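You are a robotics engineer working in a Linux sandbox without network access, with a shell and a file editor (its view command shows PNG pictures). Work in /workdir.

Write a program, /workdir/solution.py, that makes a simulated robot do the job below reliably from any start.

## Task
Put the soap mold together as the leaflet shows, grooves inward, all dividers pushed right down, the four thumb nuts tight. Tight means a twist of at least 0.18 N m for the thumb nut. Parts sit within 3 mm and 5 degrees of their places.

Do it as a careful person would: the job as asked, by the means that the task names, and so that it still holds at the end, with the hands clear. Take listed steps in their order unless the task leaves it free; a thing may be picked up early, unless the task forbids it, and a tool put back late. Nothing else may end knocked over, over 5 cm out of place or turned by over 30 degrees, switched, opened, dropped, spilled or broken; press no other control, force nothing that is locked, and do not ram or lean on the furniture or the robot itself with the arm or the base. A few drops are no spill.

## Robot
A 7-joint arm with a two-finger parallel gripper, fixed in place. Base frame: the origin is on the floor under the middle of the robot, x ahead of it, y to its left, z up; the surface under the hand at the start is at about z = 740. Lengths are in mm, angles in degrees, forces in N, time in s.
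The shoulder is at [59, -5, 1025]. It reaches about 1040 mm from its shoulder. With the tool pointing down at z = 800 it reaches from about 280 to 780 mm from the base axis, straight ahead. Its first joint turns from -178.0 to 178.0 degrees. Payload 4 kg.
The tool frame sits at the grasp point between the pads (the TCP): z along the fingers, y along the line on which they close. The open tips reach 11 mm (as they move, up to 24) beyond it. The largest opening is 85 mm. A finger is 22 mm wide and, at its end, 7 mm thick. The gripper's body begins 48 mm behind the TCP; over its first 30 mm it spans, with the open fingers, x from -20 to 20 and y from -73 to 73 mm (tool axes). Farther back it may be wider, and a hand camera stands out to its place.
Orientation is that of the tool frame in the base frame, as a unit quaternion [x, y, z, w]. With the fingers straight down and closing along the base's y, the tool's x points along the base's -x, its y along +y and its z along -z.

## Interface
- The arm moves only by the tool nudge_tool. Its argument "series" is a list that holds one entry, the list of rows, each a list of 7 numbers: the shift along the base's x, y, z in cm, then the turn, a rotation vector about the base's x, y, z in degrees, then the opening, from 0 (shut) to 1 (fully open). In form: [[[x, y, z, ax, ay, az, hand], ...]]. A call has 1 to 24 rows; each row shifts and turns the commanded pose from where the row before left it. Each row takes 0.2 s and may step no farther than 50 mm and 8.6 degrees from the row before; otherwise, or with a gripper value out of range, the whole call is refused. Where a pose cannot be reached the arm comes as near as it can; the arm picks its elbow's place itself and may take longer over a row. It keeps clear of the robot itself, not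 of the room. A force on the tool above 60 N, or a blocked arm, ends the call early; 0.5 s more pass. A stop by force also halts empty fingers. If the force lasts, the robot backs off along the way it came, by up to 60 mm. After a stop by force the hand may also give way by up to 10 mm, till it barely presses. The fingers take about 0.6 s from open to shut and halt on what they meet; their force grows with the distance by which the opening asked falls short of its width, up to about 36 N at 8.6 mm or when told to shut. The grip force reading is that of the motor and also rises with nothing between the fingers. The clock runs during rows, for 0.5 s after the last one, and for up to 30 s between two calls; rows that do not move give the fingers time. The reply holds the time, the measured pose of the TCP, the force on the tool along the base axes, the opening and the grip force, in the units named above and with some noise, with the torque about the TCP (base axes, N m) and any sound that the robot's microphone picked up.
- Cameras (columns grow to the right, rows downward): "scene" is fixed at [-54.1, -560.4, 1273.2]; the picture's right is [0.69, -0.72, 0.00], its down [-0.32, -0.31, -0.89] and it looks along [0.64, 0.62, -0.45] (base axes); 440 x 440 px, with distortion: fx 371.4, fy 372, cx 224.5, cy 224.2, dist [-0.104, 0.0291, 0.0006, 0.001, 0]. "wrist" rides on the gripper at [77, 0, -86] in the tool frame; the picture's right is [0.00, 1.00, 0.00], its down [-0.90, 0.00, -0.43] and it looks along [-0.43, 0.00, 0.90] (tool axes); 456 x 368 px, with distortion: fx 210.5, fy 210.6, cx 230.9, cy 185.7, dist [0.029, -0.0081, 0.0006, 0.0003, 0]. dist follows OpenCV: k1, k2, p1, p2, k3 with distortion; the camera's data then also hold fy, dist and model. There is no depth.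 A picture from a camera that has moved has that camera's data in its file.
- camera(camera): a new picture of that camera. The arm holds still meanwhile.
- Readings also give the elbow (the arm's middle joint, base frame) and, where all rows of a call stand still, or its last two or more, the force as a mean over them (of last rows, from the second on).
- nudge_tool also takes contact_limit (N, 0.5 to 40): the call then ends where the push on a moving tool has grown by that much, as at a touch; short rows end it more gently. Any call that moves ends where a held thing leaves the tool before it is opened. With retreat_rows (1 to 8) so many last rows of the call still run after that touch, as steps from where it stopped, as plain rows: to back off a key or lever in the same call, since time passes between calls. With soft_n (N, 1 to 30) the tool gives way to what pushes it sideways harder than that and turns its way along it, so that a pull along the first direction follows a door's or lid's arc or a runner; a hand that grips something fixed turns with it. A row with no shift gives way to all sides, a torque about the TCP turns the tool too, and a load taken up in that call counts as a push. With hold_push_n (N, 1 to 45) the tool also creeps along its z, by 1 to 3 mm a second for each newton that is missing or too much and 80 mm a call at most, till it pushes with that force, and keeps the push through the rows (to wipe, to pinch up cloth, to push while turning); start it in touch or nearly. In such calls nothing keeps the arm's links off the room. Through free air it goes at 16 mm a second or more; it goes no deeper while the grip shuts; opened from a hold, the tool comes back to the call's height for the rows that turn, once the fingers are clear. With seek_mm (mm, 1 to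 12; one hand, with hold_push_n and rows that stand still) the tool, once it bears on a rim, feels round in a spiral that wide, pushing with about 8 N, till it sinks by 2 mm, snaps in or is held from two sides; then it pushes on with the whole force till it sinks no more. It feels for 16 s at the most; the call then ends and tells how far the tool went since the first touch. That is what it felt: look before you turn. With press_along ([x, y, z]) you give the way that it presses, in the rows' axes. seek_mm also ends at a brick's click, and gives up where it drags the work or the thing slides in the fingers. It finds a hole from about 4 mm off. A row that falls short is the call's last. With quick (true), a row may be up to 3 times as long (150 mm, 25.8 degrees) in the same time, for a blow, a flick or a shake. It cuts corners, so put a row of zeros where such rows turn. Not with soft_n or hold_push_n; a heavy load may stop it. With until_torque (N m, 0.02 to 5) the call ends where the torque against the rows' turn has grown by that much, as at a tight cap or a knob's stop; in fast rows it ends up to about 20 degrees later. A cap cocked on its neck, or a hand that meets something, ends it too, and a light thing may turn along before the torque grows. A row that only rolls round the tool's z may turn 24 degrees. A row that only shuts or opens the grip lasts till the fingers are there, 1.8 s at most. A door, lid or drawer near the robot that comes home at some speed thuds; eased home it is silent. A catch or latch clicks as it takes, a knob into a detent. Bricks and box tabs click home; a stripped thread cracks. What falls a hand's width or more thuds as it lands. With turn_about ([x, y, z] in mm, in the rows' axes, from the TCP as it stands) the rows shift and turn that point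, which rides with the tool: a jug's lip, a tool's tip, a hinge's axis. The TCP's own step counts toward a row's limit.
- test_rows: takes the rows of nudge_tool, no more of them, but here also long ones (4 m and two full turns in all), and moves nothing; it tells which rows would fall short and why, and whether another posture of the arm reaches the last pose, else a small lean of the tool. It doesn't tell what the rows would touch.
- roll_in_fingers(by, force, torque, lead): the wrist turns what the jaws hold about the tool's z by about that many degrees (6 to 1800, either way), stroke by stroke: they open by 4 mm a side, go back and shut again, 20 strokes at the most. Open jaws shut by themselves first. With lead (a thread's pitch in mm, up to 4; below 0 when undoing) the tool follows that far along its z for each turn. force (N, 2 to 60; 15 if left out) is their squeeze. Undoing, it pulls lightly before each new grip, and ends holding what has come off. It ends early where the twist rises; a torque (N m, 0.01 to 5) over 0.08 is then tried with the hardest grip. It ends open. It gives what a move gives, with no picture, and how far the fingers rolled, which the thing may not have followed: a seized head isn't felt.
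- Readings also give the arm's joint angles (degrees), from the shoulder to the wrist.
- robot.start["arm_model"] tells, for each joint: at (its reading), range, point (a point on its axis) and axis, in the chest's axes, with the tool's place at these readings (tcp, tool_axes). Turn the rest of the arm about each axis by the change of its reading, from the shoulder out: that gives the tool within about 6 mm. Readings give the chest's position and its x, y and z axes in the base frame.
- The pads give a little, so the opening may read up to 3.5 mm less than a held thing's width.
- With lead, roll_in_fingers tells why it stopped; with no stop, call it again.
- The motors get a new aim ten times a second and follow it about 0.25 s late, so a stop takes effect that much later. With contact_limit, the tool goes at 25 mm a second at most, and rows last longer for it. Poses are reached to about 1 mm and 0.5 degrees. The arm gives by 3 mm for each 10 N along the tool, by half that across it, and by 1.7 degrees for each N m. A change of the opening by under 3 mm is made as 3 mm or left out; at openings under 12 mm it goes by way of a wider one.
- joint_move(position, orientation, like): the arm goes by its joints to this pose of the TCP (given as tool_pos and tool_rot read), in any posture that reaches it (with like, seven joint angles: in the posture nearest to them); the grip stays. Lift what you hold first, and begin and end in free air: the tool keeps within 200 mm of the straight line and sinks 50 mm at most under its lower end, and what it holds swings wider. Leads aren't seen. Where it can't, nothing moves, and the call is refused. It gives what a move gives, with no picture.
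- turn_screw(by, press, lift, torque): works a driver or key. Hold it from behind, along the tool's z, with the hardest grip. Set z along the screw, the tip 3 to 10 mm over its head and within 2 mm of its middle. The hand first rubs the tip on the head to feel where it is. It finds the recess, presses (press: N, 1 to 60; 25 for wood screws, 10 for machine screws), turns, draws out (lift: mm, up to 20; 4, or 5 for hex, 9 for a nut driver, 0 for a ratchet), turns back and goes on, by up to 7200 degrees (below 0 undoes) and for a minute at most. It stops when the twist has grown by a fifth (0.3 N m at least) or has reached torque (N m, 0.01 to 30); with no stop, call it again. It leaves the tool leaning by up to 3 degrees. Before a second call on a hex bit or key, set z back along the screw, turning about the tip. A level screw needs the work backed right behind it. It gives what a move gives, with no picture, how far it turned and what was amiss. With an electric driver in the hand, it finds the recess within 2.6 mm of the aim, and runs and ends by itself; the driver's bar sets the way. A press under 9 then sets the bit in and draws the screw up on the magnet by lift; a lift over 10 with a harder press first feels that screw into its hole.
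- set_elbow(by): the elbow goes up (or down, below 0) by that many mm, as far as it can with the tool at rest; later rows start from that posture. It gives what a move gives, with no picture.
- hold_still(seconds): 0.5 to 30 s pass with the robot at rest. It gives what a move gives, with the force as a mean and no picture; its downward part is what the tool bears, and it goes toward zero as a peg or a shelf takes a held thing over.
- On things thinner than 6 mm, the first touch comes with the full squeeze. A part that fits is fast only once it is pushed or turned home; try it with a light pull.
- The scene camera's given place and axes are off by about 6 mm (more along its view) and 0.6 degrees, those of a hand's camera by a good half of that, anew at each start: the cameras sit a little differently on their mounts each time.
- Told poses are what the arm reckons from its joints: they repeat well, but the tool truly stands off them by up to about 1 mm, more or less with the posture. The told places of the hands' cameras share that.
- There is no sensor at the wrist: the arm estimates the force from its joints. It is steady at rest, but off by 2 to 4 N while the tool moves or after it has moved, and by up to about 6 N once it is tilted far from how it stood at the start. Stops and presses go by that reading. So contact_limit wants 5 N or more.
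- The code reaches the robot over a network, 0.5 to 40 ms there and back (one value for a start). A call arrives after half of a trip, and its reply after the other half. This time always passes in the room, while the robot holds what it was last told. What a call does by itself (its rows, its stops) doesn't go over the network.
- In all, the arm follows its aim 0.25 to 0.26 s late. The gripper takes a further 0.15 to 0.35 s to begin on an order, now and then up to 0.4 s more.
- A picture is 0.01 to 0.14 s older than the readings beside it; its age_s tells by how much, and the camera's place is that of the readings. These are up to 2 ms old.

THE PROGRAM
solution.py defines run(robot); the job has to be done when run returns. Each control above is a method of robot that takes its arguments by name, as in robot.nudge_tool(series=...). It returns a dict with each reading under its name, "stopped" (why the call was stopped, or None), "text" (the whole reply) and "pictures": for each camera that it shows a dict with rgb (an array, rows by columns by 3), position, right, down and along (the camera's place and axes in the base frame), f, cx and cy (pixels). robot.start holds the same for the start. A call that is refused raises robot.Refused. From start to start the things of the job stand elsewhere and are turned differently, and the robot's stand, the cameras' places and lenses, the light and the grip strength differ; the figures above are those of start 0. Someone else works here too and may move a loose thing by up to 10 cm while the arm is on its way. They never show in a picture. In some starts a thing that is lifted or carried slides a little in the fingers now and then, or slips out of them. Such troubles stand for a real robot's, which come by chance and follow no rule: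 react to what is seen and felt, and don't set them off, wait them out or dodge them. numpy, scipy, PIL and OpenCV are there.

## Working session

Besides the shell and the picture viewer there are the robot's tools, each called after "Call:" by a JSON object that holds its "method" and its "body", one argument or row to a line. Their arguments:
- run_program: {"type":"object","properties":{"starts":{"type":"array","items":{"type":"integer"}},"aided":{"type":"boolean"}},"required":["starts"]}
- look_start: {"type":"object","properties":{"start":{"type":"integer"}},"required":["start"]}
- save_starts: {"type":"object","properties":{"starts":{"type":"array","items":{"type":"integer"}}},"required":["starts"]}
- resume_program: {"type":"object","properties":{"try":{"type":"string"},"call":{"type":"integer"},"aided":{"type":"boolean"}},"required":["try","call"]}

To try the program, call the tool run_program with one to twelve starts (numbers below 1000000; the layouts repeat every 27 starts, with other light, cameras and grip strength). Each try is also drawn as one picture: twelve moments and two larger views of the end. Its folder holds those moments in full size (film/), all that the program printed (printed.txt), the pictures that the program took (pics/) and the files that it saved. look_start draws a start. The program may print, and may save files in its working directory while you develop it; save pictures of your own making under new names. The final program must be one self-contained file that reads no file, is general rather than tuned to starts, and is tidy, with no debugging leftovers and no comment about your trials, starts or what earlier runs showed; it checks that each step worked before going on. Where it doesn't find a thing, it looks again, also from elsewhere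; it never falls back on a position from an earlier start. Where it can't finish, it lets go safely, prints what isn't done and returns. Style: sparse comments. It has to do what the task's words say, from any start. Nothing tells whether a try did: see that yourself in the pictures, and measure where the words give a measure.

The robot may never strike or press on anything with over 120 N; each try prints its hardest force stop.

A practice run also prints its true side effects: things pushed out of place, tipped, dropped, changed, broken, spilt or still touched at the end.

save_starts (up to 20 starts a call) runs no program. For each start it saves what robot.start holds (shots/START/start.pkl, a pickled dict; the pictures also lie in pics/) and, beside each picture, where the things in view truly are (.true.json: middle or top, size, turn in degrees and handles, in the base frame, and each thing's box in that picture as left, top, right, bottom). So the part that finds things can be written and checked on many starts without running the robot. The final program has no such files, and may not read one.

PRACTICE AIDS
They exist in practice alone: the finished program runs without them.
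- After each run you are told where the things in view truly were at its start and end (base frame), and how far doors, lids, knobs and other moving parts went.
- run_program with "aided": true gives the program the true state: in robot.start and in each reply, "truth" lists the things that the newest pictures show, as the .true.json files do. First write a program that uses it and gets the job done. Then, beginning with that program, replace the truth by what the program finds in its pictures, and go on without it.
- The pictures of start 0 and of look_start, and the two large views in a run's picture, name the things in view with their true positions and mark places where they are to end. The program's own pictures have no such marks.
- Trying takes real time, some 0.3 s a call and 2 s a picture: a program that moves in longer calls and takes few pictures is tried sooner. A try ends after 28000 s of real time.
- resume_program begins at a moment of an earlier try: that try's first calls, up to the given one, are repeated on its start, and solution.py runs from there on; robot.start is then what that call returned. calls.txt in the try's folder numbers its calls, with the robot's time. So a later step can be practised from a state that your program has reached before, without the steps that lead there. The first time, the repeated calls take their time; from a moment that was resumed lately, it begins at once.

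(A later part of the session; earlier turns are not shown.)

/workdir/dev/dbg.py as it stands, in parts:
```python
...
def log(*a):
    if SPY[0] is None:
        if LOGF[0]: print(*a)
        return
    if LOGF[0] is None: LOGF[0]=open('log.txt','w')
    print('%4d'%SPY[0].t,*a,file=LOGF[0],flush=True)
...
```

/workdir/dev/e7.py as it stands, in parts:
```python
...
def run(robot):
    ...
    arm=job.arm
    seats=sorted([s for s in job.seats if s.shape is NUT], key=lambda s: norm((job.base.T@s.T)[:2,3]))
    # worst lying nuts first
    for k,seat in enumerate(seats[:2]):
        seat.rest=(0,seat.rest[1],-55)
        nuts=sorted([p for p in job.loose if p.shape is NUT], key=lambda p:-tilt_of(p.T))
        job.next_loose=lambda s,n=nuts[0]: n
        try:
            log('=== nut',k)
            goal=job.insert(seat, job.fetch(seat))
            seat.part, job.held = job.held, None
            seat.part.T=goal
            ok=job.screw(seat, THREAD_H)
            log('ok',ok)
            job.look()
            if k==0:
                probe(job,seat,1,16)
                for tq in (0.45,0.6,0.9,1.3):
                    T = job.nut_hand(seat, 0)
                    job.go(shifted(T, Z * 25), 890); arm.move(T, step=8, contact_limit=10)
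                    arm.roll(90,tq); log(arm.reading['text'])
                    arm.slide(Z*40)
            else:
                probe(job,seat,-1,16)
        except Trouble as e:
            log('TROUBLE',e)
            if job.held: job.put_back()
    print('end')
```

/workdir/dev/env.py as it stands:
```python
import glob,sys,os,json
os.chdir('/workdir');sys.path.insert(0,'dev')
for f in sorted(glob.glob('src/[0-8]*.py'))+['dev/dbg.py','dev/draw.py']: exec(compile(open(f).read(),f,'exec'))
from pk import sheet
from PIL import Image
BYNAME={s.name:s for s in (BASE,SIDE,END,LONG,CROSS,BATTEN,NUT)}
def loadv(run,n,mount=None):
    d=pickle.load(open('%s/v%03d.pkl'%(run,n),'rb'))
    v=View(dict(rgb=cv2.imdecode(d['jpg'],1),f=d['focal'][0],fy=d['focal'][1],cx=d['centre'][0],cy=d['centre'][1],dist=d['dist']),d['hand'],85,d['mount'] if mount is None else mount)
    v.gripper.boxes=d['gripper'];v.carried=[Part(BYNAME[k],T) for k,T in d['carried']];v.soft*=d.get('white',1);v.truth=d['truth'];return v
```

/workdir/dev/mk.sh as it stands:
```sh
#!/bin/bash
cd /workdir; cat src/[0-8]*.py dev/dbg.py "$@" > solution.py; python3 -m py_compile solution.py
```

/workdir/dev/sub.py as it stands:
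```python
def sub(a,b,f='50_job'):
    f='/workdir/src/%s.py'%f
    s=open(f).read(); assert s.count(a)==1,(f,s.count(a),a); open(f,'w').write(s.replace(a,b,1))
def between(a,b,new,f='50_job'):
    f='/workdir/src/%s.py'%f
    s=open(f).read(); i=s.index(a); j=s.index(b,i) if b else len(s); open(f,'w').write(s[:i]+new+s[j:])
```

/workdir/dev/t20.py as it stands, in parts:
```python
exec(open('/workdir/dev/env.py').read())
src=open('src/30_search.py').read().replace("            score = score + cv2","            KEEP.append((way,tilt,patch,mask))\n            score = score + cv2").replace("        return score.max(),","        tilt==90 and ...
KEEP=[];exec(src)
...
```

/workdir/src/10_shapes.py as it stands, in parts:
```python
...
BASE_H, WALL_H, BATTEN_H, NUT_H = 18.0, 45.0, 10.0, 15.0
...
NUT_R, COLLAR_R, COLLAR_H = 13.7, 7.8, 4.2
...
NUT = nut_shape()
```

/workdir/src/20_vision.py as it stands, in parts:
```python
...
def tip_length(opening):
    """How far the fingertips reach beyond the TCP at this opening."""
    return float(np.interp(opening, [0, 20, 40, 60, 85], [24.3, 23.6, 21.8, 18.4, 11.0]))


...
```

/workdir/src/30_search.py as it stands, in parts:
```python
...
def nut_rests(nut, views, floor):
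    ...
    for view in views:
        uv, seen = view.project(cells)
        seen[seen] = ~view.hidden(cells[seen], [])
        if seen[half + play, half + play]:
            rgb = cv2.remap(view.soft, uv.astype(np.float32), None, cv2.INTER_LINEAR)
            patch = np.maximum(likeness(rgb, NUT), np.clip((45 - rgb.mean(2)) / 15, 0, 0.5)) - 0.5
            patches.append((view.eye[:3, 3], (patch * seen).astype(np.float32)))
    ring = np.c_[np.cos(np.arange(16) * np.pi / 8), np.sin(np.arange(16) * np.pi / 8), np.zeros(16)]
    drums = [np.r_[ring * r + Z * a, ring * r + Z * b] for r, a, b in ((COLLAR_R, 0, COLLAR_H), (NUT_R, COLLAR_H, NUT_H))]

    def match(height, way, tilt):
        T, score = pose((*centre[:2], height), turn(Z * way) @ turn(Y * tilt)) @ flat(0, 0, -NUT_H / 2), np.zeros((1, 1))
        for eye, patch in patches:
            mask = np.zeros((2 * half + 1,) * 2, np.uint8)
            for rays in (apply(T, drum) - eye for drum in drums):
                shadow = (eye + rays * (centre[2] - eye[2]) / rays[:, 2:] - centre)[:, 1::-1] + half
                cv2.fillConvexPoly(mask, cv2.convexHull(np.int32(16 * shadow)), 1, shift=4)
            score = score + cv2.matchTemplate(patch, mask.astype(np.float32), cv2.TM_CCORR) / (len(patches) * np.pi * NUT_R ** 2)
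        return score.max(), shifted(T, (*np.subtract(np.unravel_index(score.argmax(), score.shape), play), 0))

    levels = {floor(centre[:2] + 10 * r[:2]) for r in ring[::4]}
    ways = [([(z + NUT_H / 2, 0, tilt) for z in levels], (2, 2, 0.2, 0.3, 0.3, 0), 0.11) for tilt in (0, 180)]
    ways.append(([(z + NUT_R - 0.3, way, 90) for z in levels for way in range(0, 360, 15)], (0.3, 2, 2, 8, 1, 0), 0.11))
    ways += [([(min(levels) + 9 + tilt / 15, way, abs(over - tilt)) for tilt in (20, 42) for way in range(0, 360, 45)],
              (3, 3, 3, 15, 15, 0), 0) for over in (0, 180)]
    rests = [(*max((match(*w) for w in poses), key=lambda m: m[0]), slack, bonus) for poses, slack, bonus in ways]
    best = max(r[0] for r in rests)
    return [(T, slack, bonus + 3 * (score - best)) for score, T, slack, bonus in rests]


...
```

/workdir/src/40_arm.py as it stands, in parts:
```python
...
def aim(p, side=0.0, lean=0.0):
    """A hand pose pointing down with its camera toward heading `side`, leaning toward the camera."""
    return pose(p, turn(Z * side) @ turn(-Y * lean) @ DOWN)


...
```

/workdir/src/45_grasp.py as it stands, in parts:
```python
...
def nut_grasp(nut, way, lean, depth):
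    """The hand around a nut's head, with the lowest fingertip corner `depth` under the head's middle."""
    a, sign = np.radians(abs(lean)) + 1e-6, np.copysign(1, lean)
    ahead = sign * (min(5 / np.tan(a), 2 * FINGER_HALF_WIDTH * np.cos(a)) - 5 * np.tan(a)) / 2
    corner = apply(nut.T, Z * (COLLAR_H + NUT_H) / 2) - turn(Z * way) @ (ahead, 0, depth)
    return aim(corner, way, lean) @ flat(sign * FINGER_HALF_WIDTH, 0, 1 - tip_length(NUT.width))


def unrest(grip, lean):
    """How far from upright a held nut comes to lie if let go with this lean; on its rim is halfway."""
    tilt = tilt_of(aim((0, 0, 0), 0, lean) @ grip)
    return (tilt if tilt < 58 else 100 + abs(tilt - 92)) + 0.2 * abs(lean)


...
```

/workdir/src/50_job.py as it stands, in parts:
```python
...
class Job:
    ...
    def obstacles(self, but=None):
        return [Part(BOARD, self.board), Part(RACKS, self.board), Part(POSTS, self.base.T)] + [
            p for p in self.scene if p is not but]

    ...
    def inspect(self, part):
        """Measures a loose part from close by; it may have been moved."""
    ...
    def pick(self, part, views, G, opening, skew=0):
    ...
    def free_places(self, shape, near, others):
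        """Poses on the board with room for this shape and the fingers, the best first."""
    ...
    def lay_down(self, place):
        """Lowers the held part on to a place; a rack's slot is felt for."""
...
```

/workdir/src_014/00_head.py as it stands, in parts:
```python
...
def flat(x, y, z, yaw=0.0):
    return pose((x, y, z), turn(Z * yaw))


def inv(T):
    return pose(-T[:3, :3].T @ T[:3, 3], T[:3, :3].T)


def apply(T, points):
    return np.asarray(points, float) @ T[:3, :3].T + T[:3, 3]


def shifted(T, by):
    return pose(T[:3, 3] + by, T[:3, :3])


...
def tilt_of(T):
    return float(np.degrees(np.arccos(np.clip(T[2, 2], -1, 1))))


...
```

View /workdir/v/a.png

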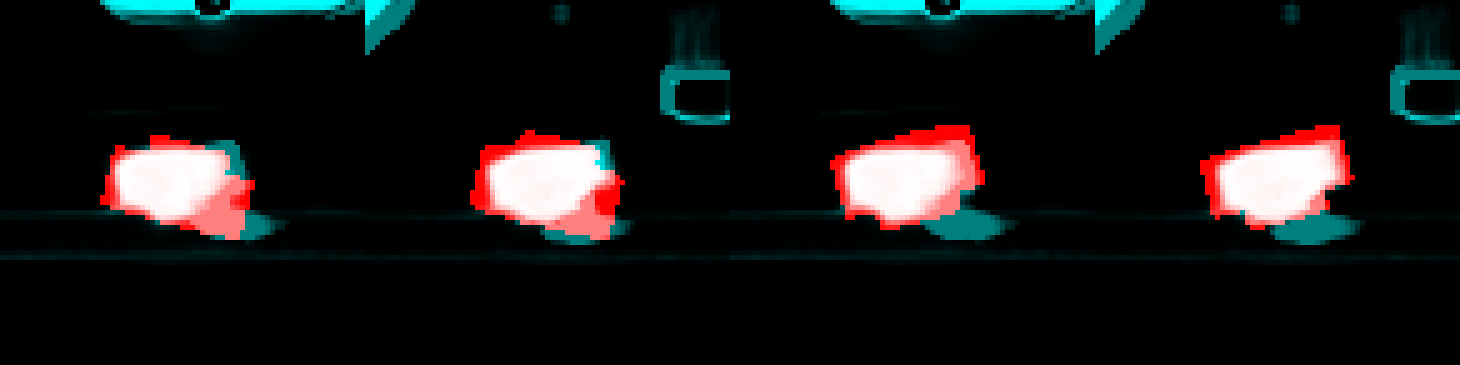

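```bash
cd /workdir && python3 - <<'EOF'
exec(open('/workdir/dev/sub.py').read())
sub("""    drums = [np.r_[ring * r + Z * a, ring * r + Z * b] for r, a, b in ((COLLAR_R, 0, COLLAR_H), (NUT_R, COLLAR_H, NUT_H))]
""","""    # blur takes about a millimetre off a patch
    drums = [np.r_[ring * (r - 1) + Z * (z + 1), ring * (r - 1) + Z * (NUT_H - 1)] for r, z in ((COLLAR_R, 0), (NUT_R, COLLAR_H))]
""",'30_search')
sub("""    ways.append(([(z + NUT_R - 0.3, way, 90) for z in levels for way in range(0, 360, 15)], (0.3, 2, 2, 8, 1, 0), 0.11))
""","""    ways += [([(z + NUT_R - 0.3, quarter + way, 90) for z in levels for way in range(-45, 45, 15)], (0.3, 2, 2, 8, 1, 0), 0.11)
             for quarter in range(0, 360, 90)]
""",'30_search')
EOF
python3 dev/t19.py | grep -vE "tilt (0|180) got (0|180) .* 0\.[89]. "; python3 dev/t19.py -v | grep -B8 -E "start14 2 true tilt 90|start7 7 true|5_start10 2 true tilt 90"
```

```text
014_start10 7 true tilt 90 got 90 [0.36 1.26 0.19] 0.94 1.05 0.39s
014_start22 7 true tilt 90 got 89 [0.67 0.15 0.65] 0.85 0.96 0.38s
014_start22 2 true tilt 90 got 90 [0.98 0.15 0.38] 0.80 0.91 0.21s
014_start6 2 true tilt 0 got 0 [-1.46 -0.14  0.47] 0.68 0.72 0.21s
014_start7 7 true tilt 17 got 29 [0.41 0.33 0.44] 0.62 0.62 0.40s
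015_start1 7 true tilt 39 got 42 [0.21 0.27 2.15] 0.87 0.87 0.32s
015_start10 7 true tilt 90 got 89 [0.45 1.07 0.85] 0.93 1.04 0.39s
015_start10 2 true tilt 90 got 91 [0.35 0.79 0.36] 0.83 0.94 0.21s
015_start14 7 true tilt 90 got 88 [-0.24 -0.35  1.  ] 0.89 1.00 0.32s
015_start14 2 true tilt 90 got 90 [ 0.58 -0.04  0.66] 0.97 1.08 0.21s
015_start22 7 true tilt 90 got 89 [-0.28  0.23  0.86] 0.68 0.79 0.39s
015_start22 2 true tilt 90 got 90 [0.89 0.41 0.47] 0.81 0.92 0.21s
      try nut [433.4 364.7 740.1] yaw 0.00 rp [0. 0.] sup 0.37/160 0.07
      try nut [433.2 363.3 755. ] yaw -180.00 rp [-180.    0.] sup 0.37/210 0.02
      try nut [425.5 357.7 753.3] yaw 29.44 rp [ 0.5 89.8] sup 0.48/139 0.06
      try nut [426.7 355.7 753.4] yaw -135.64 rp [-127.3    0.7] sup 0.45/147 0.05
      try nut [442.1 366.8 753.3] yaw 29.29 rp [-127.2    0.4] sup 0.45/130 0.04
      try nut [440.6 368.8 753.4] yaw -135.90 rp [ 0.7 89.8] sup 0.46/155 0.05
      try nut [439.  363.5 743.9] yaw -179.82 rp [-1.2 28.6] sup 0.62/198 -0.00
      try nut [440.3 362.7 758.4] yaw 0.01 rp [168.    0.3] sup 0.38/181 0.00
014_start7 7 true tilt 17 got 29 [0.41 0.33 0.44] 0.62 0.62 0.40s
--
      try nut [488.8 225.9 740. ] yaw -0.00 rp [ 0. -0.] sup 0.43/95 -0.27
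      try nut [489.5 226.  755. ] yaw 180.00 rp [180.   0.] sup 0.49/138 -0.25
      try nut [477.3 225.1 753.4] yaw 179.48 rp [-125.2    4.5] sup 0.54/87 0.06
      try nut [481.  219.4 753.4] yaw -135.55 rp [-127.     0.9] sup 0.35/102 -0.12
      try nut [494.8 225.1 753.4] yaw 1.14 rp [127.3   1.3] sup 0.83/89 0.11
      try nut [493.2 231.9 753.3] yaw 44.44 rp [-127.3    0.6] sup 0.43/124 -0.11
      try nut [483.6 225.5 746.1] yaw -0.40 rp [ 3.7 31.5] sup 0.38/144 -0.24
      try nut [493.9 223.9 757.4] yaw -0.11 rp [-161.4    4.3] sup 0.39/149 -0.23
015_start10 2 true tilt 90 got 91 [0.35 0.79 0.36] 0.83 0.94 0.22s
--
      try nut [380.8 116.  740. ] yaw 0.00 rp [0. 0.] sup 0.38/83 -0.25
      try nut [382.4 117.2 755. ] yaw -180.00 rp [180.  -0.] sup 0.35/133 -0.25
      try nut [373.3 119.7 753.4] yaw 163.51 rp [-126.5    1.9] sup 0.35/117 0.08
      try nut [372.6 109.9 753.4] yaw -135.57 rp [-126.7    1.2] sup 0.38/80 -0.06
      try nut [388.  117.3 753.6] yaw -167.22 rp [ 1.9 89.7] sup 0.97/148 0.11
      try nut [385.1 121.6 753.4] yaw -137.72 rp [ 2.2 89.9] sup 0.42/81 -0.07
      try nut [389.5 116.7 745.1] yaw 179.81 rp [-4.5 45.4] sup 0.46/140 -0.32
      try nut [375.4 115.2 759.4] yaw -179.98 rp [168.    0.7] sup 0.50/143 -0.30
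015_start14 2 true tilt 90 got 90 [ 0.58 -0.04  0.66] 0.97 1.08 0.22s
```

```bash
cd /workdir && python3 - <<'EOF'
exec(open('/workdir/dev/sub.py').read())
sub("100 + abs(tilt - 92))","100 + 4 * abs(tilt - 92))",'45_grasp')
s=open('/workdir/dev/e7.py').read()
s=s.replace("            log('=== nut',k)\n","""            log('=== nut',k)
            if k==1 and robot.start['truth'][0]['centre'][0]>590:
                # turn it upside down on purpose
                nut,views=job.inspect(nuts[0]); 
                for way,l0,l1 in ((0,-28,55),(0,0,55)):
                    T=nut_grasp(nut,way,l0,4.5 if l0 else 6)
                    job.pick(nut,views,inv(nut.T)@T,42)
                    hand=aim((0,0,0),0,l1); n=hand@job.grip
                    low=min(apply(n,NUT.points)[:,2].min(), apply(hand,[(x,0,tip_length(NUT.width)) for x in (-11,11)])[:,2].min()-1)
                    n=shifted(n,-np.r_[apply(n,Z*NUT_H/2)[:2],low])
                    job.lay_down(flat(*job.free_places(NUT,nut.T[:3,3],job.obstacles())[0][:3,3])@n)
                    nut,views=job.inspect(nut)
                    if tilt_of(nut.T)>150: break
                job.next_loose=lambda s,n=nut: n
""")
open('/workdir/dev/e7.py','w').write(s)
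EOF
dev/mk.sh dev/e7.py
```

```text
(no output)
```

Call:
{"method": "run_program", "body": {
  "starts": [10,14,22,1],
  "aided": true
}}

```text
start 10: the program ran to its end; ended at 758 s after 226 calls; force stops 0; side effects: none; picture: runs/016_start10/film.png
truly, at the start (base frame, mm): mold base middle [704.0, 110.0, 793.0], turned -92.0 degrees; grooved side middle [675.0, 311.0, 771.0], turned 178.0 degrees; mold end middle [679.0, 421.0, 771.0], turned 178.0 degrees; long divider middle [663.0, -89.0, 771.0], turned -2.0 degrees; clamp batten middle [677.0, 572.0, 752.0], turned -51.0 degrees; grooved side middle [677.0, 366.0, 771.0], turned -2.0 degrees; mold end middle [680.0, 466.0, 771.0], turned -2.0 degrees; long divider middle [662.0, -127.0, 771.0], turned -2.0 degrees; clamp batten middle [666.0, -379.0, 751.0], turned -135.0 degrees; cross divider middle [661.0, -165.0, 771.0], turned -2.0 degrees; cross divider middle [660.0, -203.0, 771.0], turned -2.0 degrees; cross divider middle [659.0, -241.0, 771.0], turned -2.0 degrees; thumb nut middle [487.0, 224.0, 753.0], turned 92.0 degrees; thumb nut middle [530.0, 136.0, 756.0], turned -54.0 degrees; thumb nut middle [518.0, 61.0, 756.0], turned -98.0 degrees; thumb nut middle [541.0, 10.0, 756.0], turned -92.0 degrees
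truly, at the end (base frame, mm): mold base middle [704.0, 110.0, 793.0], turned -92.0 degrees; grooved side middle [676.0, 311.0, 771.0], turned 178.0 degrees; mold end middle [679.0, 421.0, 771.0], turned 178.0 degrees; long divider middle [664.0, -89.0, 771.0], turned -2.0 degrees; clamp batten middle [677.0, 573.0, 752.0], turned -51.0 degrees; grooved side middle [677.0, 366.0, 771.0], turned -2.0 degrees; mold end middle [680.0, 466.0, 771.0], turned -2.0 degrees; long divider middle [662.0, -127.0, 771.0], turned -2.0 degrees; clamp batten middle [666.0, -380.0, 751.0], turned -135.0 degrees; cross divider middle [661.0, -165.0, 771.0], turned -2.0 degrees; cross divider middle [660.0, -203.0, 771.0], turned -2.0 degrees; cross divider middle [659.0, -241.0, 771.0], turned -2.0 degrees; thumb nut middle [607.0, -16.0, 829.0], turned 113.0 degrees; thumb nut middle [616.0, 242.0, 829.0], turned 5.0 degrees; thumb nut middle [518.0, 61.0, 756.0], turned -98.0 degrees; thumb nut middle [542.0, 10.0, 756.0], turned -92.0 degrees
end

start 14: the program ran to its end; ended at 415 s after 139 calls; force stops 0; side effects: none; picture: runs/016_start14/film.png
truly, at the start (base frame, mm): mold base middle [600.0, 46.0, 793.0], turned -90.0 degrees; grooved side middle [537.0, 512.0, 762.0], turned 3.0 degrees; mold end middle [565.0, 356.0, 771.0], turned 180.0 degrees; long divider middle [565.0, -154.0, 771.0], turned 0.0 degrees; clamp batten middle [565.0, 458.0, 754.0], turned -90.0 degrees; grooved side middle [565.0, 301.0, 771.0], turned 0.0 degrees; mold end middle [565.0, 401.0, 771.0], turned 0.0 degrees; long divider middle [565.0, -192.0, 771.0], turned 0.0 degrees; clamp batten middle [628.0, -446.0, 745.0], turned -101.0 degrees; cross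 divider middle [565.0, -230.0, 771.0], turned 0.0 degrees; cross divider middle [565.0, -268.0, 771.0], turned 0.0 degrees; cross divider middle [565.0, -306.0, 771.0], turned 0.0 degrees; thumb nut middle [462.0, 248.0, 756.0], turned -157.0 degrees; thumb nut middle [380.0, 116.0, 753.0], turned -80.0 degrees; thumb nut middle [412.0, 35.0, 756.0], turned -82.0 degrees; thumb nut middle [421.0, -49.0, 756.0], turned -160.0 degrees
truly, at the end (base frame, mm): mold base middle [599.0, 46.0, 793.0], turned -90.0 degrees; grooved side middle [537.0, 512.0, 762.0], turned 3.0 degrees; mold end middle [565.0, 356.0, 771.0], turned 180.0 degrees; long divider middle [565.0, -154.0, 771.0], turned 0.0 degrees; clamp batten middle [565.0, 458.0, 754.0], turned -90.0 degrees; grooved side middle [565.0, 301.0, 771.0], turned 0.0 degrees; mold end middle [565.0, 401.0, 771.0], turned 0.0 degrees; long divider middle [565.0, -192.0, 771.0], turned 0.0 degrees; clamp batten middle [628.0, -446.0, 745.0], turned -101.0 degrees; cross divider middle [565.0, -230.0, 771.0], turned 0.0 degrees; cross divider middle [565.0, -268.0, 771.0], turned 0.0 degrees; cross divider middle [565.0, -306.0, 771.0], turned 0.0 degrees; thumb nut middle [462.0, 248.0, 756.0], turned -157.0 degrees; thumb nut middle [507.0, -83.0, 829.0], turned -33.0 degrees; thumb nut middle [412.0, 35.0, 756.0], turned -82.0 degrees; thumb nut middle [485.0, -40.0, 761.0], turned 176.0 degrees
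end

start 22: the program ran to its end; ended at 425 s after 132 calls; force stops 0; side effects: none; picture: runs/016_start22/film.png
truly, at the start (base frame, mm): mold base middle [600.0, 96.0, 793.0], turned -90.0 degrees; grooved side middle [565.0, 296.0, 771.0], turned 180.0 degrees; mold end middle [565.0, 406.0, 771.0], turned 180.0 degrees; long divider middle [565.0, -104.0, 771.0], turned 0.0 degrees; clamp batten middle [624.0, 573.0, 750.0], turned 73.0 degrees; grooved side middle [565.0, 351.0, 771.0], turned 0.0 degrees; mold end middle [565.0, 451.0, 771.0], turned 0.0 degrees; long divider middle [565.0, -142.0, 771.0], turned 0.0 degrees; clamp batten middle [543.0, -402.0, 745.0], turned 102.0 degrees; cross divider middle [565.0, -180.0, 771.0], turned 0.0 degrees; cross divider middle [565.0, -218.0, 771.0], turned 0.0 degrees; cross divider middle [565.0, -256.0, 771.0], turned 0.0 degrees; thumb nut middle [379.0, 213.0, 753.0], turned -88.0 degrees; thumb nut middle [405.0, 107.0, 756.0], turned -30.0 degrees; thumb nut middle [462.0, 70.0, 756.0], turned 93.0 degrees; thumb nut middle [440.0, 12.0, 756.0], turned -89.0 degrees
truly, at the end (base frame, mm): mold base middle [628.0, 75.0, 793.0], turned -105.0 degrees; grooved side middle [567.0, 297.0, 771.0], turned 180.0 degrees; mold end middle [565.0, 406.0, 771.0], turned 180.0 degrees; long divider middle [565.0, -104.0, 771.0], turned 0.0 degrees; clamp batten middle [625.0, 573.0, 750.0], turned 73.0 degrees; grooved side middle [565.0, 351.0, 771.0], turned 0.0 degrees; mold end middle [565.0, 451.0, 771.0], turned 0.0 degrees; long divider middle [565.0, -142.0, 771.0], turned 0.0 degrees; clamp batten middle [543.0, -402.0, 745.0], turned 102.0 degrees; cross divider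 middle [565.0, -180.0, 771.0], turned 0.0 degrees; cross divider middle [565.0, -218.0, 771.0], turned 0.0 degrees; cross divider middle [565.0, -256.0, 771.0], turned 0.0 degrees; thumb nut middle [506.0, -27.0, 829.0], turned 52.0 degrees; thumb nut middle [405.0, 107.0, 756.0], turned -30.0 degrees; thumb nut middle [462.0, 70.0, 756.0], turned 93.0 degrees; thumb nut middle [461.0, 8.0, 756.0], turned -52.0 degrees
end

start 1: the program ran to its end; ended at 586 s after 142 calls; force stops 0; side effects: none; picture: runs/016_start1/film.png
truly, at the start (base frame, mm): mold base middle [550.0, 96.0, 793.0], turned -90.0 degrees; grooved side middle [515.0, 296.0, 771.0], turned -180.0 degrees; mold end middle [515.0, 406.0, 771.0], turned -180.0 degrees; long divider middle [515.0, -104.0, 771.0], turned 0.0 degrees; clamp batten middle [570.0, 547.0, 753.0], turned -64.0 degrees; grooved side middle [635.0, 338.0, 771.0], turned 3.0 degrees; mold end middle [515.0, 451.0, 771.0], turned 0.0 degrees; long divider middle [515.0, -142.0, 771.0], turned 0.0 degrees; clamp batten middle [462.0, -298.0, 754.0], turned -88.0 degrees; cross divider middle [515.0, -180.0, 771.0], turned 0.0 degrees; cross divider middle [515.0, -218.0, 771.0], turned 0.0 degrees; cross divider middle [515.0, -256.0, 771.0], turned 0.0 degrees; thumb nut middle [395.0, 173.0, 756.0], turned 84.0 degrees; thumb nut middle [328.0, 154.0, 747.0], turned 157.0 degrees; thumb nut middle [336.0, 88.0, 751.0], turned 168.0 degrees; thumb nut middle [368.0, 39.0, 756.0], turned -115.0 degrees
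truly, at the end (base frame, mm): mold base middle [547.0, 95.0, 793.0], turned -90.0 degrees; grooved side middle [515.0, 296.0, 771.0], turned 180.0 degrees; mold end middle [515.0, 406.0, 771.0], turned 180.0 degrees; long divider middle [515.0, -104.0, 771.0], turned 0.0 degrees; grooved side middle [635.0, 338.0, 771.0], turned 3.0 degrees; mold end middle [515.0, 451.0, 771.0], turned 0.0 degrees; long divider middle [515.0, -142.0, 771.0], turned 0.0 degrees; clamp batten middle [462.0, -298.0, 754.0], turned -88.0 degrees; cross divider middle [515.0, -180.0, 771.0], turned 0.0 degrees; cross divider middle [515.0, -218.0, 771.0], turned 0.0 degrees; cross divider middle [515.0, -256.0, 771.0], turned 0.0 degrees; thumb nut middle [395.0, 173.0, 756.0], turned 83.0 degrees; thumb nut middle [456.0, -35.0, 829.0], turned 153.0 degrees; thumb nut middle [335.0, 88.0, 751.0], turned 166.0 degrees; thumb nut middle [455.0, 223.0, 829.0], turned -74.0 degrees; mold board middle [515.0, 96.0, 751.0], turned -90.0 degrees
end
```

```bash
cd /workdir; for s in 10 14 22 1; do echo "--- $s"; grep -vE "cand|view |loose|above|found|probe" runs/016_start$s/log.txt | cut -c1-150 | grep -A70 "=== nut 0"; done
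```

```text
--- 10
  40 === nut 0
  58   near nut [495.4 225.6 753.5] yaw 1.15 rp [127.2   1.3] sup 0.82/84 | true d [0.9 1.3 0.5] yaw 92 tilt 90
  58   level nut [495.3 225.5 753.6] yaw -0.12 rp [126.4   2.4] sup 0.81/85 | true d [0.9 1.3 0.5] yaw 92 tilt 90 2
  66   gripped [476.8 224.9 767. ] err [-0.06  0.12 -0.22] [-0.21 -0.13  0.05] F [-1.0, -0.2, 1.3] [0.16, 0.08, 0.01] w 25.9 22.9 
  68   lay nut 17.064237402087265 152.0
  77   laid down [541.3 218.2 776. ] err [-0.66 -0.11  0.59] [-0.18 -0.07  0.11] F [0.3, -0.5, 1.7] [-0.06, 0.24, 0.04] w 25.9 22.7 stopped in row 8: 
  88   near nut [535.9 223.2 748.8] yaw -0.00 rp [-0.  0.] sup 0.92/94 | true d [0.9 0.2 0.3] yaw 116 tilt 0
  88   level nut [536.  223.3 748.9] yaw -0.00 rp [ 0. -0.] sup 0.99/94 | true d [1.  0.3 0.4] yaw 116 tilt 0 0.3
  97   gripped [536.9 223.1 774.2] err [ 0.82 -0.31 -0.3 ] [ 0.23  0.23 -0.23] F [0.8, 0.1, 1.5] [-0.03, 0.21, 0.04] w 26.2 22.2 
 101    true {'name': 'thumb nut', 'centre': [651.0, -18.0, 802.0], 'size': [28.0, 28.0, 15.0], 'yaw': 115.0, 'tilt': 1, 'foot_top_z': [794.0, 809.0]}
 101   stayed mold [705. 111. 749.] yaw -92.20 rp [0. 0.] sup 0.91/68 | true d [-0. -0.  0.] yaw -92 tilt 0 moved [-1.01 -0.39 -0.02  0.    0.01 -0.45
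 105    settle [-1.51 -0.15  0.51 -0.11  0.12 -0.13] slid -0.8 F [-0.9 -0.8 11.1]
 111     feel nut [0 0] level 15.1 F [-0.1  0.4  7.7]
 112     feel nut [1.3 0. ] level 14.9 F [-1.1 -0.8  8.4]
 114     feel nut [-0.65  1.13] level 10.9 F [1.3 1.3 3. ]
 116     thread level 5.8 F [-2.4 -0.1  7.8]
 165   roll 720 720.0 None [608.4 -15.7 850.8] -179.90561341871842
 225   roll 720 720.0 None [608.5 -15.1 852.4] 179.21426958551012
 301    STOP the twist at the wrist rose to the torque asked for
 301   roll 720 695.0 the twist at the wrist rose to the torque asked for [608.4 -15.6 849.4] -133.55341284985224
 301   screwed 0.06944444444444442 True
 302 ok True
 349   roll 90 90.0 None [609.1 -17.2 849. ] -89.57322224536047
 349 time_s: 349.4
tool_pos: [609.1, -17.2, 849.0]
tool_rot: [-0.698, 0.716, 0.001, 0.001]
contact_force: [-0.3, -0.3, 1.3]
mean force: [-0.37, -0.74, 1.34]
ft_torque: [0.05, 0.01, 0.07]
grip_width: 39.0
gripper_force: 0.0
joint angles: [11.4, 44.3, 24.1, 81.2, -19.7, 58.7, -74.6]
elbow: [351.0, 53.1, 1324.2]
chest position: [0.1, -0.1, 1024.6]
chest axes: [[1.0, 0.0, 0.0], [0.0, 1.0, 0.0], [0.0, 0.0, 1.0]]
fingers rolled: 90.0
strokes: 3
 363   roll 90 90.0 None [608.7 -16.9 850. ] -89.43722375050787
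 363 time_s: 363.2
tool_pos: [608.7, -16.9, 850.0]
tool_rot: [-0.699, 0.715, -0.001, 0.003]
contact_force: [1.2, 1.2, 1.7]
mean force: [1.33, 1.03, 1.45]
ft_torque: [-0.29, 0.21, -0.03]
grip_width: 39.0
gripper_force: 0.1
joint angles: [12.1, 44.2, 25.1, 81.6, -20.4, 58.5, -73.9]
elbow: [350.0, 56.1, 1325.1]
chest position: [0.1, -0.1, 1024.6]
chest axes: [[1.0, 0.0, 0.0], [0.0, 1.0, 0.0], [0.0, 0.0, 1.0]]
fingers rolled: 90.0
strokes: 2
 376   roll 90 90.0 None [608.6 -16.8 850.7] -89.94359346791674
 376 time_s: 376.3
tool_pos: [608.6, -16.8, 850.7]
tool_rot: [-0.697, 0.718, -0.002, 0.002]
contact_force: [-0.6, 0.9, 1.2]
mean force: [0.17, 0.89, 1.7]
ft_torque: [-0.16, 0.06, 0.0]
grip_width: 39.0
gripper_force: 0.1
joint angles: [12.7, 44.3, 26.1, 81.7, -21.1, 58.6, -73.8]
elbow: [349.9, 59.1, 1323.9]
chest position: [0.1, -0.1, 1024.6]
chest axes: [[1.0, 0.0, 0.0], [0.0, 1.0, 0.0], [0.0, 0.0, 1.0]]
fingers rolled: 90.0
strokes: 2
 389   roll 90 90.0 None [607.9 -16.8 849.4] -90.02369714667323
 389 time_s: 389.5
tool_pos: [607.9, -16.8, 849.4]
tool_rot: [-0.696, 0.718, -0.002, 0.002]
--- 14
  37 === nut 0
  54   near nut [388.1 117.5 753.6] yaw -167.12 rp [ 1.8 89.9] sup 0.94/100 | true d [0.7 0.1 0.6] yaw -80 tilt 90
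  54   level nut [388.  117.4 753.6] yaw -168.50 rp [ 0.9 89.9] sup 0.94/99 | true d [0.6 0.1 0.6] yaw -80 tilt 90 2
  62   gripped [375.2 115.  772.1] err [0.57 0.27 0.22] [-0.12  0.21 -0.07] F [-1.1, 1.9, -0.9] [-0.21, -0.19, -0.01] w 26.0 28.0 
  64   lay nut 47.098962167124824 152.0
  72   laid down [434.3 115.6 777.9] err [ 0.01 -0.35 -0.27] [ 0.08  0.13 -0.17] F [-0.1, -1.2, 2.9] [0.07, -0.36, -0.01] w 26.0 27.3 stopped in row 8
  80   near nut [433.1 116.2 749.1] yaw -0.00 rp [ 0. -0.] sup 0.98/90 | true d [0.1 0.2 0.6] yaw -23 tilt 0
  80   level nut [433.1 116.2 749.1] yaw -0.00 rp [ 0. -0.] sup 0.98/91 | true d [0.1 0.2 0.6] yaw -23 tilt 0 0.3
  87   gripped [433.  116.5 774.4] err [-0.19  0.53 -0.27] [ 0.   -0.34  0.34] F [-0.8, 0.2, 0.0] [-0.02, -0.24, -0.06] w 26.0 27.7 
  92    true {'name': 'thumb nut', 'centre': [549.0, -84.0, 801.0], 'size': [28.0, 28.0, 15.0], 'yaw': -33.0, 'tilt': 1, 'foot_top_z': [793.0, 809.0]}
  92   stayed mold [601.5  46.2 748.9] yaw -90.15 rp [-0.  0.] sup 0.95/66 | true d [ 1.5  0.2 -0.1] yaw -90 tilt 0 moved [-0.37  0.94 -0.02 -0.    0.
  96    settle [-0.35 -0.8   0.01  0.39  0.38 -0.12] slid -0.3 F [-4.   0.5 10.7]
 102     feel nut [0 0] level 14.2 F [-3.9  1.1  6.3]
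 103     feel nut [1.3 0. ] level 14.7 F [-2.2  1.9  7.1]
 105     feel nut [-0.65  1.13] level 10.8 F [ 0.3  0.4 -0.2]
 106     thread level 5.6 F [-1.3 -0.8  6.4]
 156   roll 720 720.0 None [507.6 -83.  851.7] 179.53738988991938
 216   roll 720 720.0 None [507.2 -82.7 852.7] 179.18905798694993
 284    STOP the twist at the wrist rose to the torque asked for
 284   roll 720 680.0 the twist at the wrist rose to the torque asked for [507.6 -82.3 849.8] -142.39879522445233
 284   screwed 0.11111111111111116 True
 285 ok True
 328    STOP the twist at the wrist rose to the torque asked for
 328   roll 90 1.0 the twist at the wrist rose to the torque asked for [508.6 -83.5 850. ] -1.7028847373876488
 328 time_s: 328.8
tool_pos: [508.6, -83.5, 850.0]
tool_rot: [0.994, -0.108, 0.0, -0.002]
contact_force: [0.4, -0.8, 0.2]
mean force: [0.19, -0.86, 0.21]
ft_torque: [0.14, -0.04, 0.08]
grip_width: 39.3
gripper_force: 0.0
joint angles: [-4.7, 33.1, 9.1, 101.0, -7.1, 46.4, 4.9]
elbow: [289.1, -24.0, 1377.1]
chest position: [-0.0, -0.1, 1024.7]
chest axes: [[1.0, 0.0, 0.0], [0.0, 1.0, 0.0], [0.0, 0.0, 1.0]]
fingers rolled: 1.0
strokes: 2
stopped: the twist at the wrist rose to the torque asked for
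 341   roll 90 90.0 None [506.7 -84.8 848.9] -90.01250189848359
 341 time_s: 341.5
tool_pos: [506.7, -84.8, 848.9]
tool_rot: [-0.638, 0.77, -0.001, 0.0]
contact_force: [0.4, 0.0, 0.1]
mean force: [-0.75, 0.28, 0.07]
ft_torque: [0.03, 0.14, 0.09]
grip_width: 39.3
gripper_force: 0.1
joint angles: [9.3, 35.1, 30.2, 102.1, -22.5, 48.8, -69.4]
elbow: [303.1, 34.2, 1367.2]
chest position: [-0.0, -0.1, 1024.7]
chest axes: [[1.0, 0.0, 0.0], [0.0, 1.0, 0.0], [0.0, 0.0, 1.0]]
fingers rolled: 90.0
strokes: 2
 355   roll 90 90.0 None [506.5 -84.1 850. ] -89.9348399657135
 355 time_s: 355.8
tool_pos: [506.5, -84.1, 850.0]
tool_rot: [-0.638, 0.77, 0.001, 0.001]
contact_force: [-1.9, -1.3, -0.8]
mean force: [-1.58, -1.46, -0.45]
ft_torque: [0.13, -0.29, 0.09]
grip_width: 39.3
gripper_force: 0.1
joint angles: [9.3, 35.0, 30.4, 102.1, -22.8, 49.1, -69.0]
elbow: [301.9, 33.0, 1367.1]
chest position: [-0.0, -0.1, 1024.7]
chest axes: [[1.0, 0.0, 0.0], [0.0, 1.0, 0.0], [0.0, 0.0, 1.0]]
fingers rolled: 90.0
strokes: 2
 369   roll 90 90.0 None [506.4 -84.2 849.9] -89.63461889475496
 369 time_s: 369.0
--- 22
  39 === nut 0
  57   near nut [387.2 213.8 753.5] yaw -179.58 rp [-0.4 89.6] sup 0.85/82 | true d [0.7 0.7 0.6] yaw -88 tilt 90
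  57   level nut [387.2 213.9 753.5] yaw -179.43 rp [-0.7 89.5] sup 0.82/81 | true d [0.7 0.7 0.5] yaw -88 tilt 90 2
  70   gripped [373.6 213.2 768. ] err [-0.08 -0.15  0.46] [ 0.27  0.13 -0.08] F [0.1, -0.9, 1.4] [0.27, -0.09, 0.06] w 26.0 44.2 
  71   lay nut 6.6644979169937155 125.00000000000001
  84   laid down [412.9 215.4 771.6] err [ 0.35  0.19 -0.57] [-0.01 -0.09  0.12] F [-1.5, -2.0, 2.0] [0.42, -0.1, 0.42] w 26.0 44.4 stopped in row 8: 
  94   near nut [423.7 207.  748.9] yaw 0.00 rp [-0. -0.] sup 0.98/71 | true d [0.7 1.  0.4] yaw 73 tilt 0
  94   level nut [423.7 207.  749. ] yaw 0.00 rp [-0. -0.] sup 0.96/72 | true d [0.7 1.  0.5] yaw 73 tilt 0 0.3
 102   gripped [423.8 205.9 774. ] err [ 0.15 -0.72 -0.47] [-0.22  0.    0.11] F [1.6, -0.1, 0.9] [-0.01, 0.26, -0.04] w 26.8 43.3 
 108    true {'name': 'thumb nut', 'centre': [550.0, -35.0, 801.0], 'size': [28.0, 28.0, 15.0], 'yaw': 68.0, 'tilt': 1, 'foot_top_z': [793.0, 809.0]} 
 108   stayed mold [599.   96.6 749. ] yaw -90.01 rp [0. 0.] sup 0.89/57 | true d [-1.   0.6  0. ] yaw -90 tilt 0 moved [-0.85 -1.61 -0.02  0.    0.01
 112    settle [-0.69  0.27  0.2   0.11  0.23  0.04] slid -0.7 F [-2.5  0.2 12. ]
 117     feel nut [0 0] level 10.8 F [ 1.  -0.3  0.7]
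 119     thread level 5.8 F [-1.  -1.   8.1]
 169   roll 720 720.0 None [508.1 -33.2 851.3] 179.5572232079577
 227   roll 720 720.0 None [507.2 -33.2 853.4] 179.61387290012658
 296    STOP the twist at the wrist rose to the torque asked for
 296   roll 720 695.0 the twist at the wrist rose to the torque asked for [507.4 -31.9 847.9] -130.83640524758943
 296   screwed 0.06944444444444442 True
 297 ok True
 343    STOP the twist at the wrist rose to the torque asked for
 343   roll 90 0.0 the twist at the wrist rose to the torque asked for [508.3 -33.4 850.5] 0.3949272959704899
 343 time_s: 343.0
tool_pos: [508.3, -33.4, 850.5]
tool_rot: [0.999, -0.033, -0.001, 0.001]
contact_force: [-0.5, -2.0, -0.1]
mean force: [-0.42, -2.05, -0.15]
ft_torque: [0.53, -0.18, -0.02]
grip_width: 39.2
gripper_force: 0.0
joint angles: [-1.2, 32.3, 4.6, 102.1, -3.3, 45.8, 3.6]
elbow: [285.2, -9.9, 1380.1]
chest position: [0.0, 0.1, 1024.8]
chest axes: [[1.0, 0.0, 0.0], [0.0, 1.0, 0.0], [0.0, 0.0, 1.0]]
fingers rolled: 0.0
strokes: 2
stopped: the twist at the wrist rose to the torque asked for
 359    STOP the twist at the wrist rose to the torque asked for
 359   roll 90 1.0 the twist at the wrist rose to the torque asked for [509.  -33.8 850.3] -0.4337973485819475
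 359 time_s: 359.1
tool_pos: [509.0, -33.8, 850.3]
tool_rot: [0.999, -0.042, -0.001, -0.001]
contact_force: [0.0, -0.8, 0.5]
mean force: [0.04, -0.69, 0.42]
ft_torque: [0.26, -0.06, 0.06]
grip_width: 39.2
gripper_force: 0.1
joint angles: [-1.4, 32.4, 4.6, 102.0, -3.6, 45.7, 3.0]
elbow: [286.0, -10.9, 1379.9]
chest position: [0.0, 0.1, 1024.8]
chest axes: [[1.0, 0.0, 0.0], [0.0, 1.0, 0.0], [0.0, 0.0, 1.0]]
fingers rolled: 1.0
strokes: 2
stopped: the twist at the wrist rose to the torque asked for
 372   roll 90 90.0 None [508.3 -33.8 849.5] -90.20415583008578
 372 time_s: 372.1
tool_pos: [508.3, -33.8, 849.5]
tool_rot: [-0.679, 0.734, 0.0, -0.001]
contact_force: [0.8, 0.2, -0.6]
mean force: [0.11, -0.23, -0.38]
ft_torque: [-0.01, 0.09, 0.07]
grip_width: 39.2
gripper_force: 0.1
joint angles: [15.1, 34.5, 29.0, 102.8, -21.5, 48.4, -70.2]
elbow: [294.0, 57.0, 1370.1]
chest position: [0.0, 0.1, 1024.8]
chest axes: [[1.0, 0.0, 0.0], [0.0, 1.0, 0.0], [0.0, 0.0, 1.0]]
fingers rolled: 90.0
strokes: 2
 386   roll 90 90.0 None [506.4 -31.1 849.9] -90.06101455971316
 386 time_s: 386.2
--- 1
  37 === nut 0
  54   near nut [327.8 154.8 740.1] yaw -0.00 rp [ 0. -0.] sup 0.98/77 | true d [-0.2  0.8  0.6] yaw 157 tilt 0
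  54   level nut [327.8 154.7 740.1] yaw -0.00 rp [ 0. -0.] sup 0.98/77 | true d [-0.2  0.7  0.6] yaw 157 tilt 0 0.3
  62   gripped [327.5 154.  765.7] err [-0.49 -0.06 -0.15] [-0.1   0.23 -0.23] F [1.4, 1.6, 0.7] [-0.32, 0.16, 0.04] w 25.9 41.6 
  67    true {'name': 'thumb nut', 'centre': [499.0, -34.0, 802.0], 'size': [28.0, 28.0, 15.0], 'yaw': 152.0, 'tilt': 0, 'foot_top_z': [795.0, 810.0]}
  67   stayed mold [546.7  96.9 748.8] yaw -89.93 rp [-0.  0.] sup 0.87/58 | true d [-3.3  0.9 -0.2] yaw -90 tilt 0 moved [-0.59 -3.18 -0.02 -0.    0.
  71    settle [-0.01  0.01  1.35 -0.11  0.11  0.11] slid -1.5 F [-1.3  0.  14.6]
  76     feel nut [0 0] level 14.2 F [-0.8  0.8  7.2]
  77     feel nut [1.3 0. ] level 14.7 F [-1.5  0.9  8.7]
  79     feel nut [-0.65  1.13] level 10.6 F [ 1.1 -1.7 -2. ]
  81     thread level 6.0 F [-1.7  0.   7.1]
 130   roll 720 720.0 None [456.7 -32.6 849.7] -179.75674562606366
 190   roll 720 720.0 None [456.2 -32.3 853.1] -179.99998314863598
 256    STOP the twist at the wrist rose to the torque asked for
 256   roll 720 680.0 the twist at the wrist rose to the torque asked for [455.8 -32.2 849.2] -140.71733853760986
 256   screwed 0.11111111111111116 True
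 258 ok True
 300    STOP the twist at the wrist rose to the torque asked for
 300   roll 90 1.0 the twist at the wrist rose to the torque asked for [458.7 -32.9 850.1] -1.932734791800101
 300 time_s: 300.5
tool_pos: [458.7, -32.9, 850.1]
tool_rot: [0.998, -0.058, 0.001, 0.0]
contact_force: [-1.1, 0.4, 0.1]
mean force: [-1.16, 0.51, 0.13]
ft_torque: [0.03, -0.29, 0.15]
grip_width: 39.0
gripper_force: 0.1
joint angles: [1.3, 27.5, 8.5, 111.9, -5.9, 40.9, 4.1]
elbow: [255.2, -1.1, 1398.0]
chest position: [-0.1, -0.3, 1024.9]
chest axes: [[1.0, 0.0, 0.0], [0.0, 1.0, 0.0], [0.0, 0.0, 1.0]]
fingers rolled: 1.0
strokes: 2
stopped: the twist at the wrist rose to the torque asked for
 315    STOP the twist at the wrist rose to the torque asked for
 315   roll 90 1.0 the twist at the wrist rose to the torque asked for [458.8 -33.2 850.5] -2.3490264318591585
 315 time_s: 315.0
tool_pos: [458.8, -33.2, 850.5]
tool_rot: [0.998, -0.062, 0.001, 0.0]
contact_force: [1.5, 3.1, -0.7]
mean force: [1.41, 3.21, -0.7]
ft_torque: [-0.4, 0.21, -0.07]
grip_width: 39.0
gripper_force: 0.1
joint angles: [1.2, 27.5, 8.4, 112.0, -5.9, 40.9, 3.7]
elbow: [254.8, -0.9, 1398.1]
chest position: [-0.1, -0.3, 1024.9]
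chest axes: [[1.0, 0.0, 0.0], [0.0, 1.0, 0.0], [0.0, 0.0, 1.0]]
fingers rolled: 1.0
strokes: 2
stopped: the twist at the wrist rose to the torque asked for
 327   roll 90 90.0 None [456.1 -35.1 849.6] -89.75395094769591
 327 time_s: 327.0
tool_pos: [456.1, -35.1, 849.6]
tool_rot: [-0.676, 0.737, 0.001, 0.001]
contact_force: [1.2, -0.4, 1.4]
mean force: [0.53, -0.85, 1.51]
ft_torque: [0.14, 0.1, -0.11]
grip_width: 38.7
gripper_force: 0.0
joint angles: [16.1, 29.2, 29.7, 113.0, -20.8, 43.0, -69.2]
elbow: [262.0, 51.9, 1390.0]
chest position: [-0.1, -0.3, 1024.9]
chest axes: [[1.0, 0.0, 0.0], [0.0, 1.0, 0.0], [0.0, 0.0, 1.0]]
fingers rolled: 90.0
strokes: 2
 340   roll 90 90.0 None [455.6 -34.8 849.8] -89.93592878961951
 340 time_s: 340.9
tool_pos: [455.6, -34.8, 849.8]
tool_rot: [-0.677, 0.736, -0.003, 0.0]
contact_force: [1.0, 2.7, -0.8]
```

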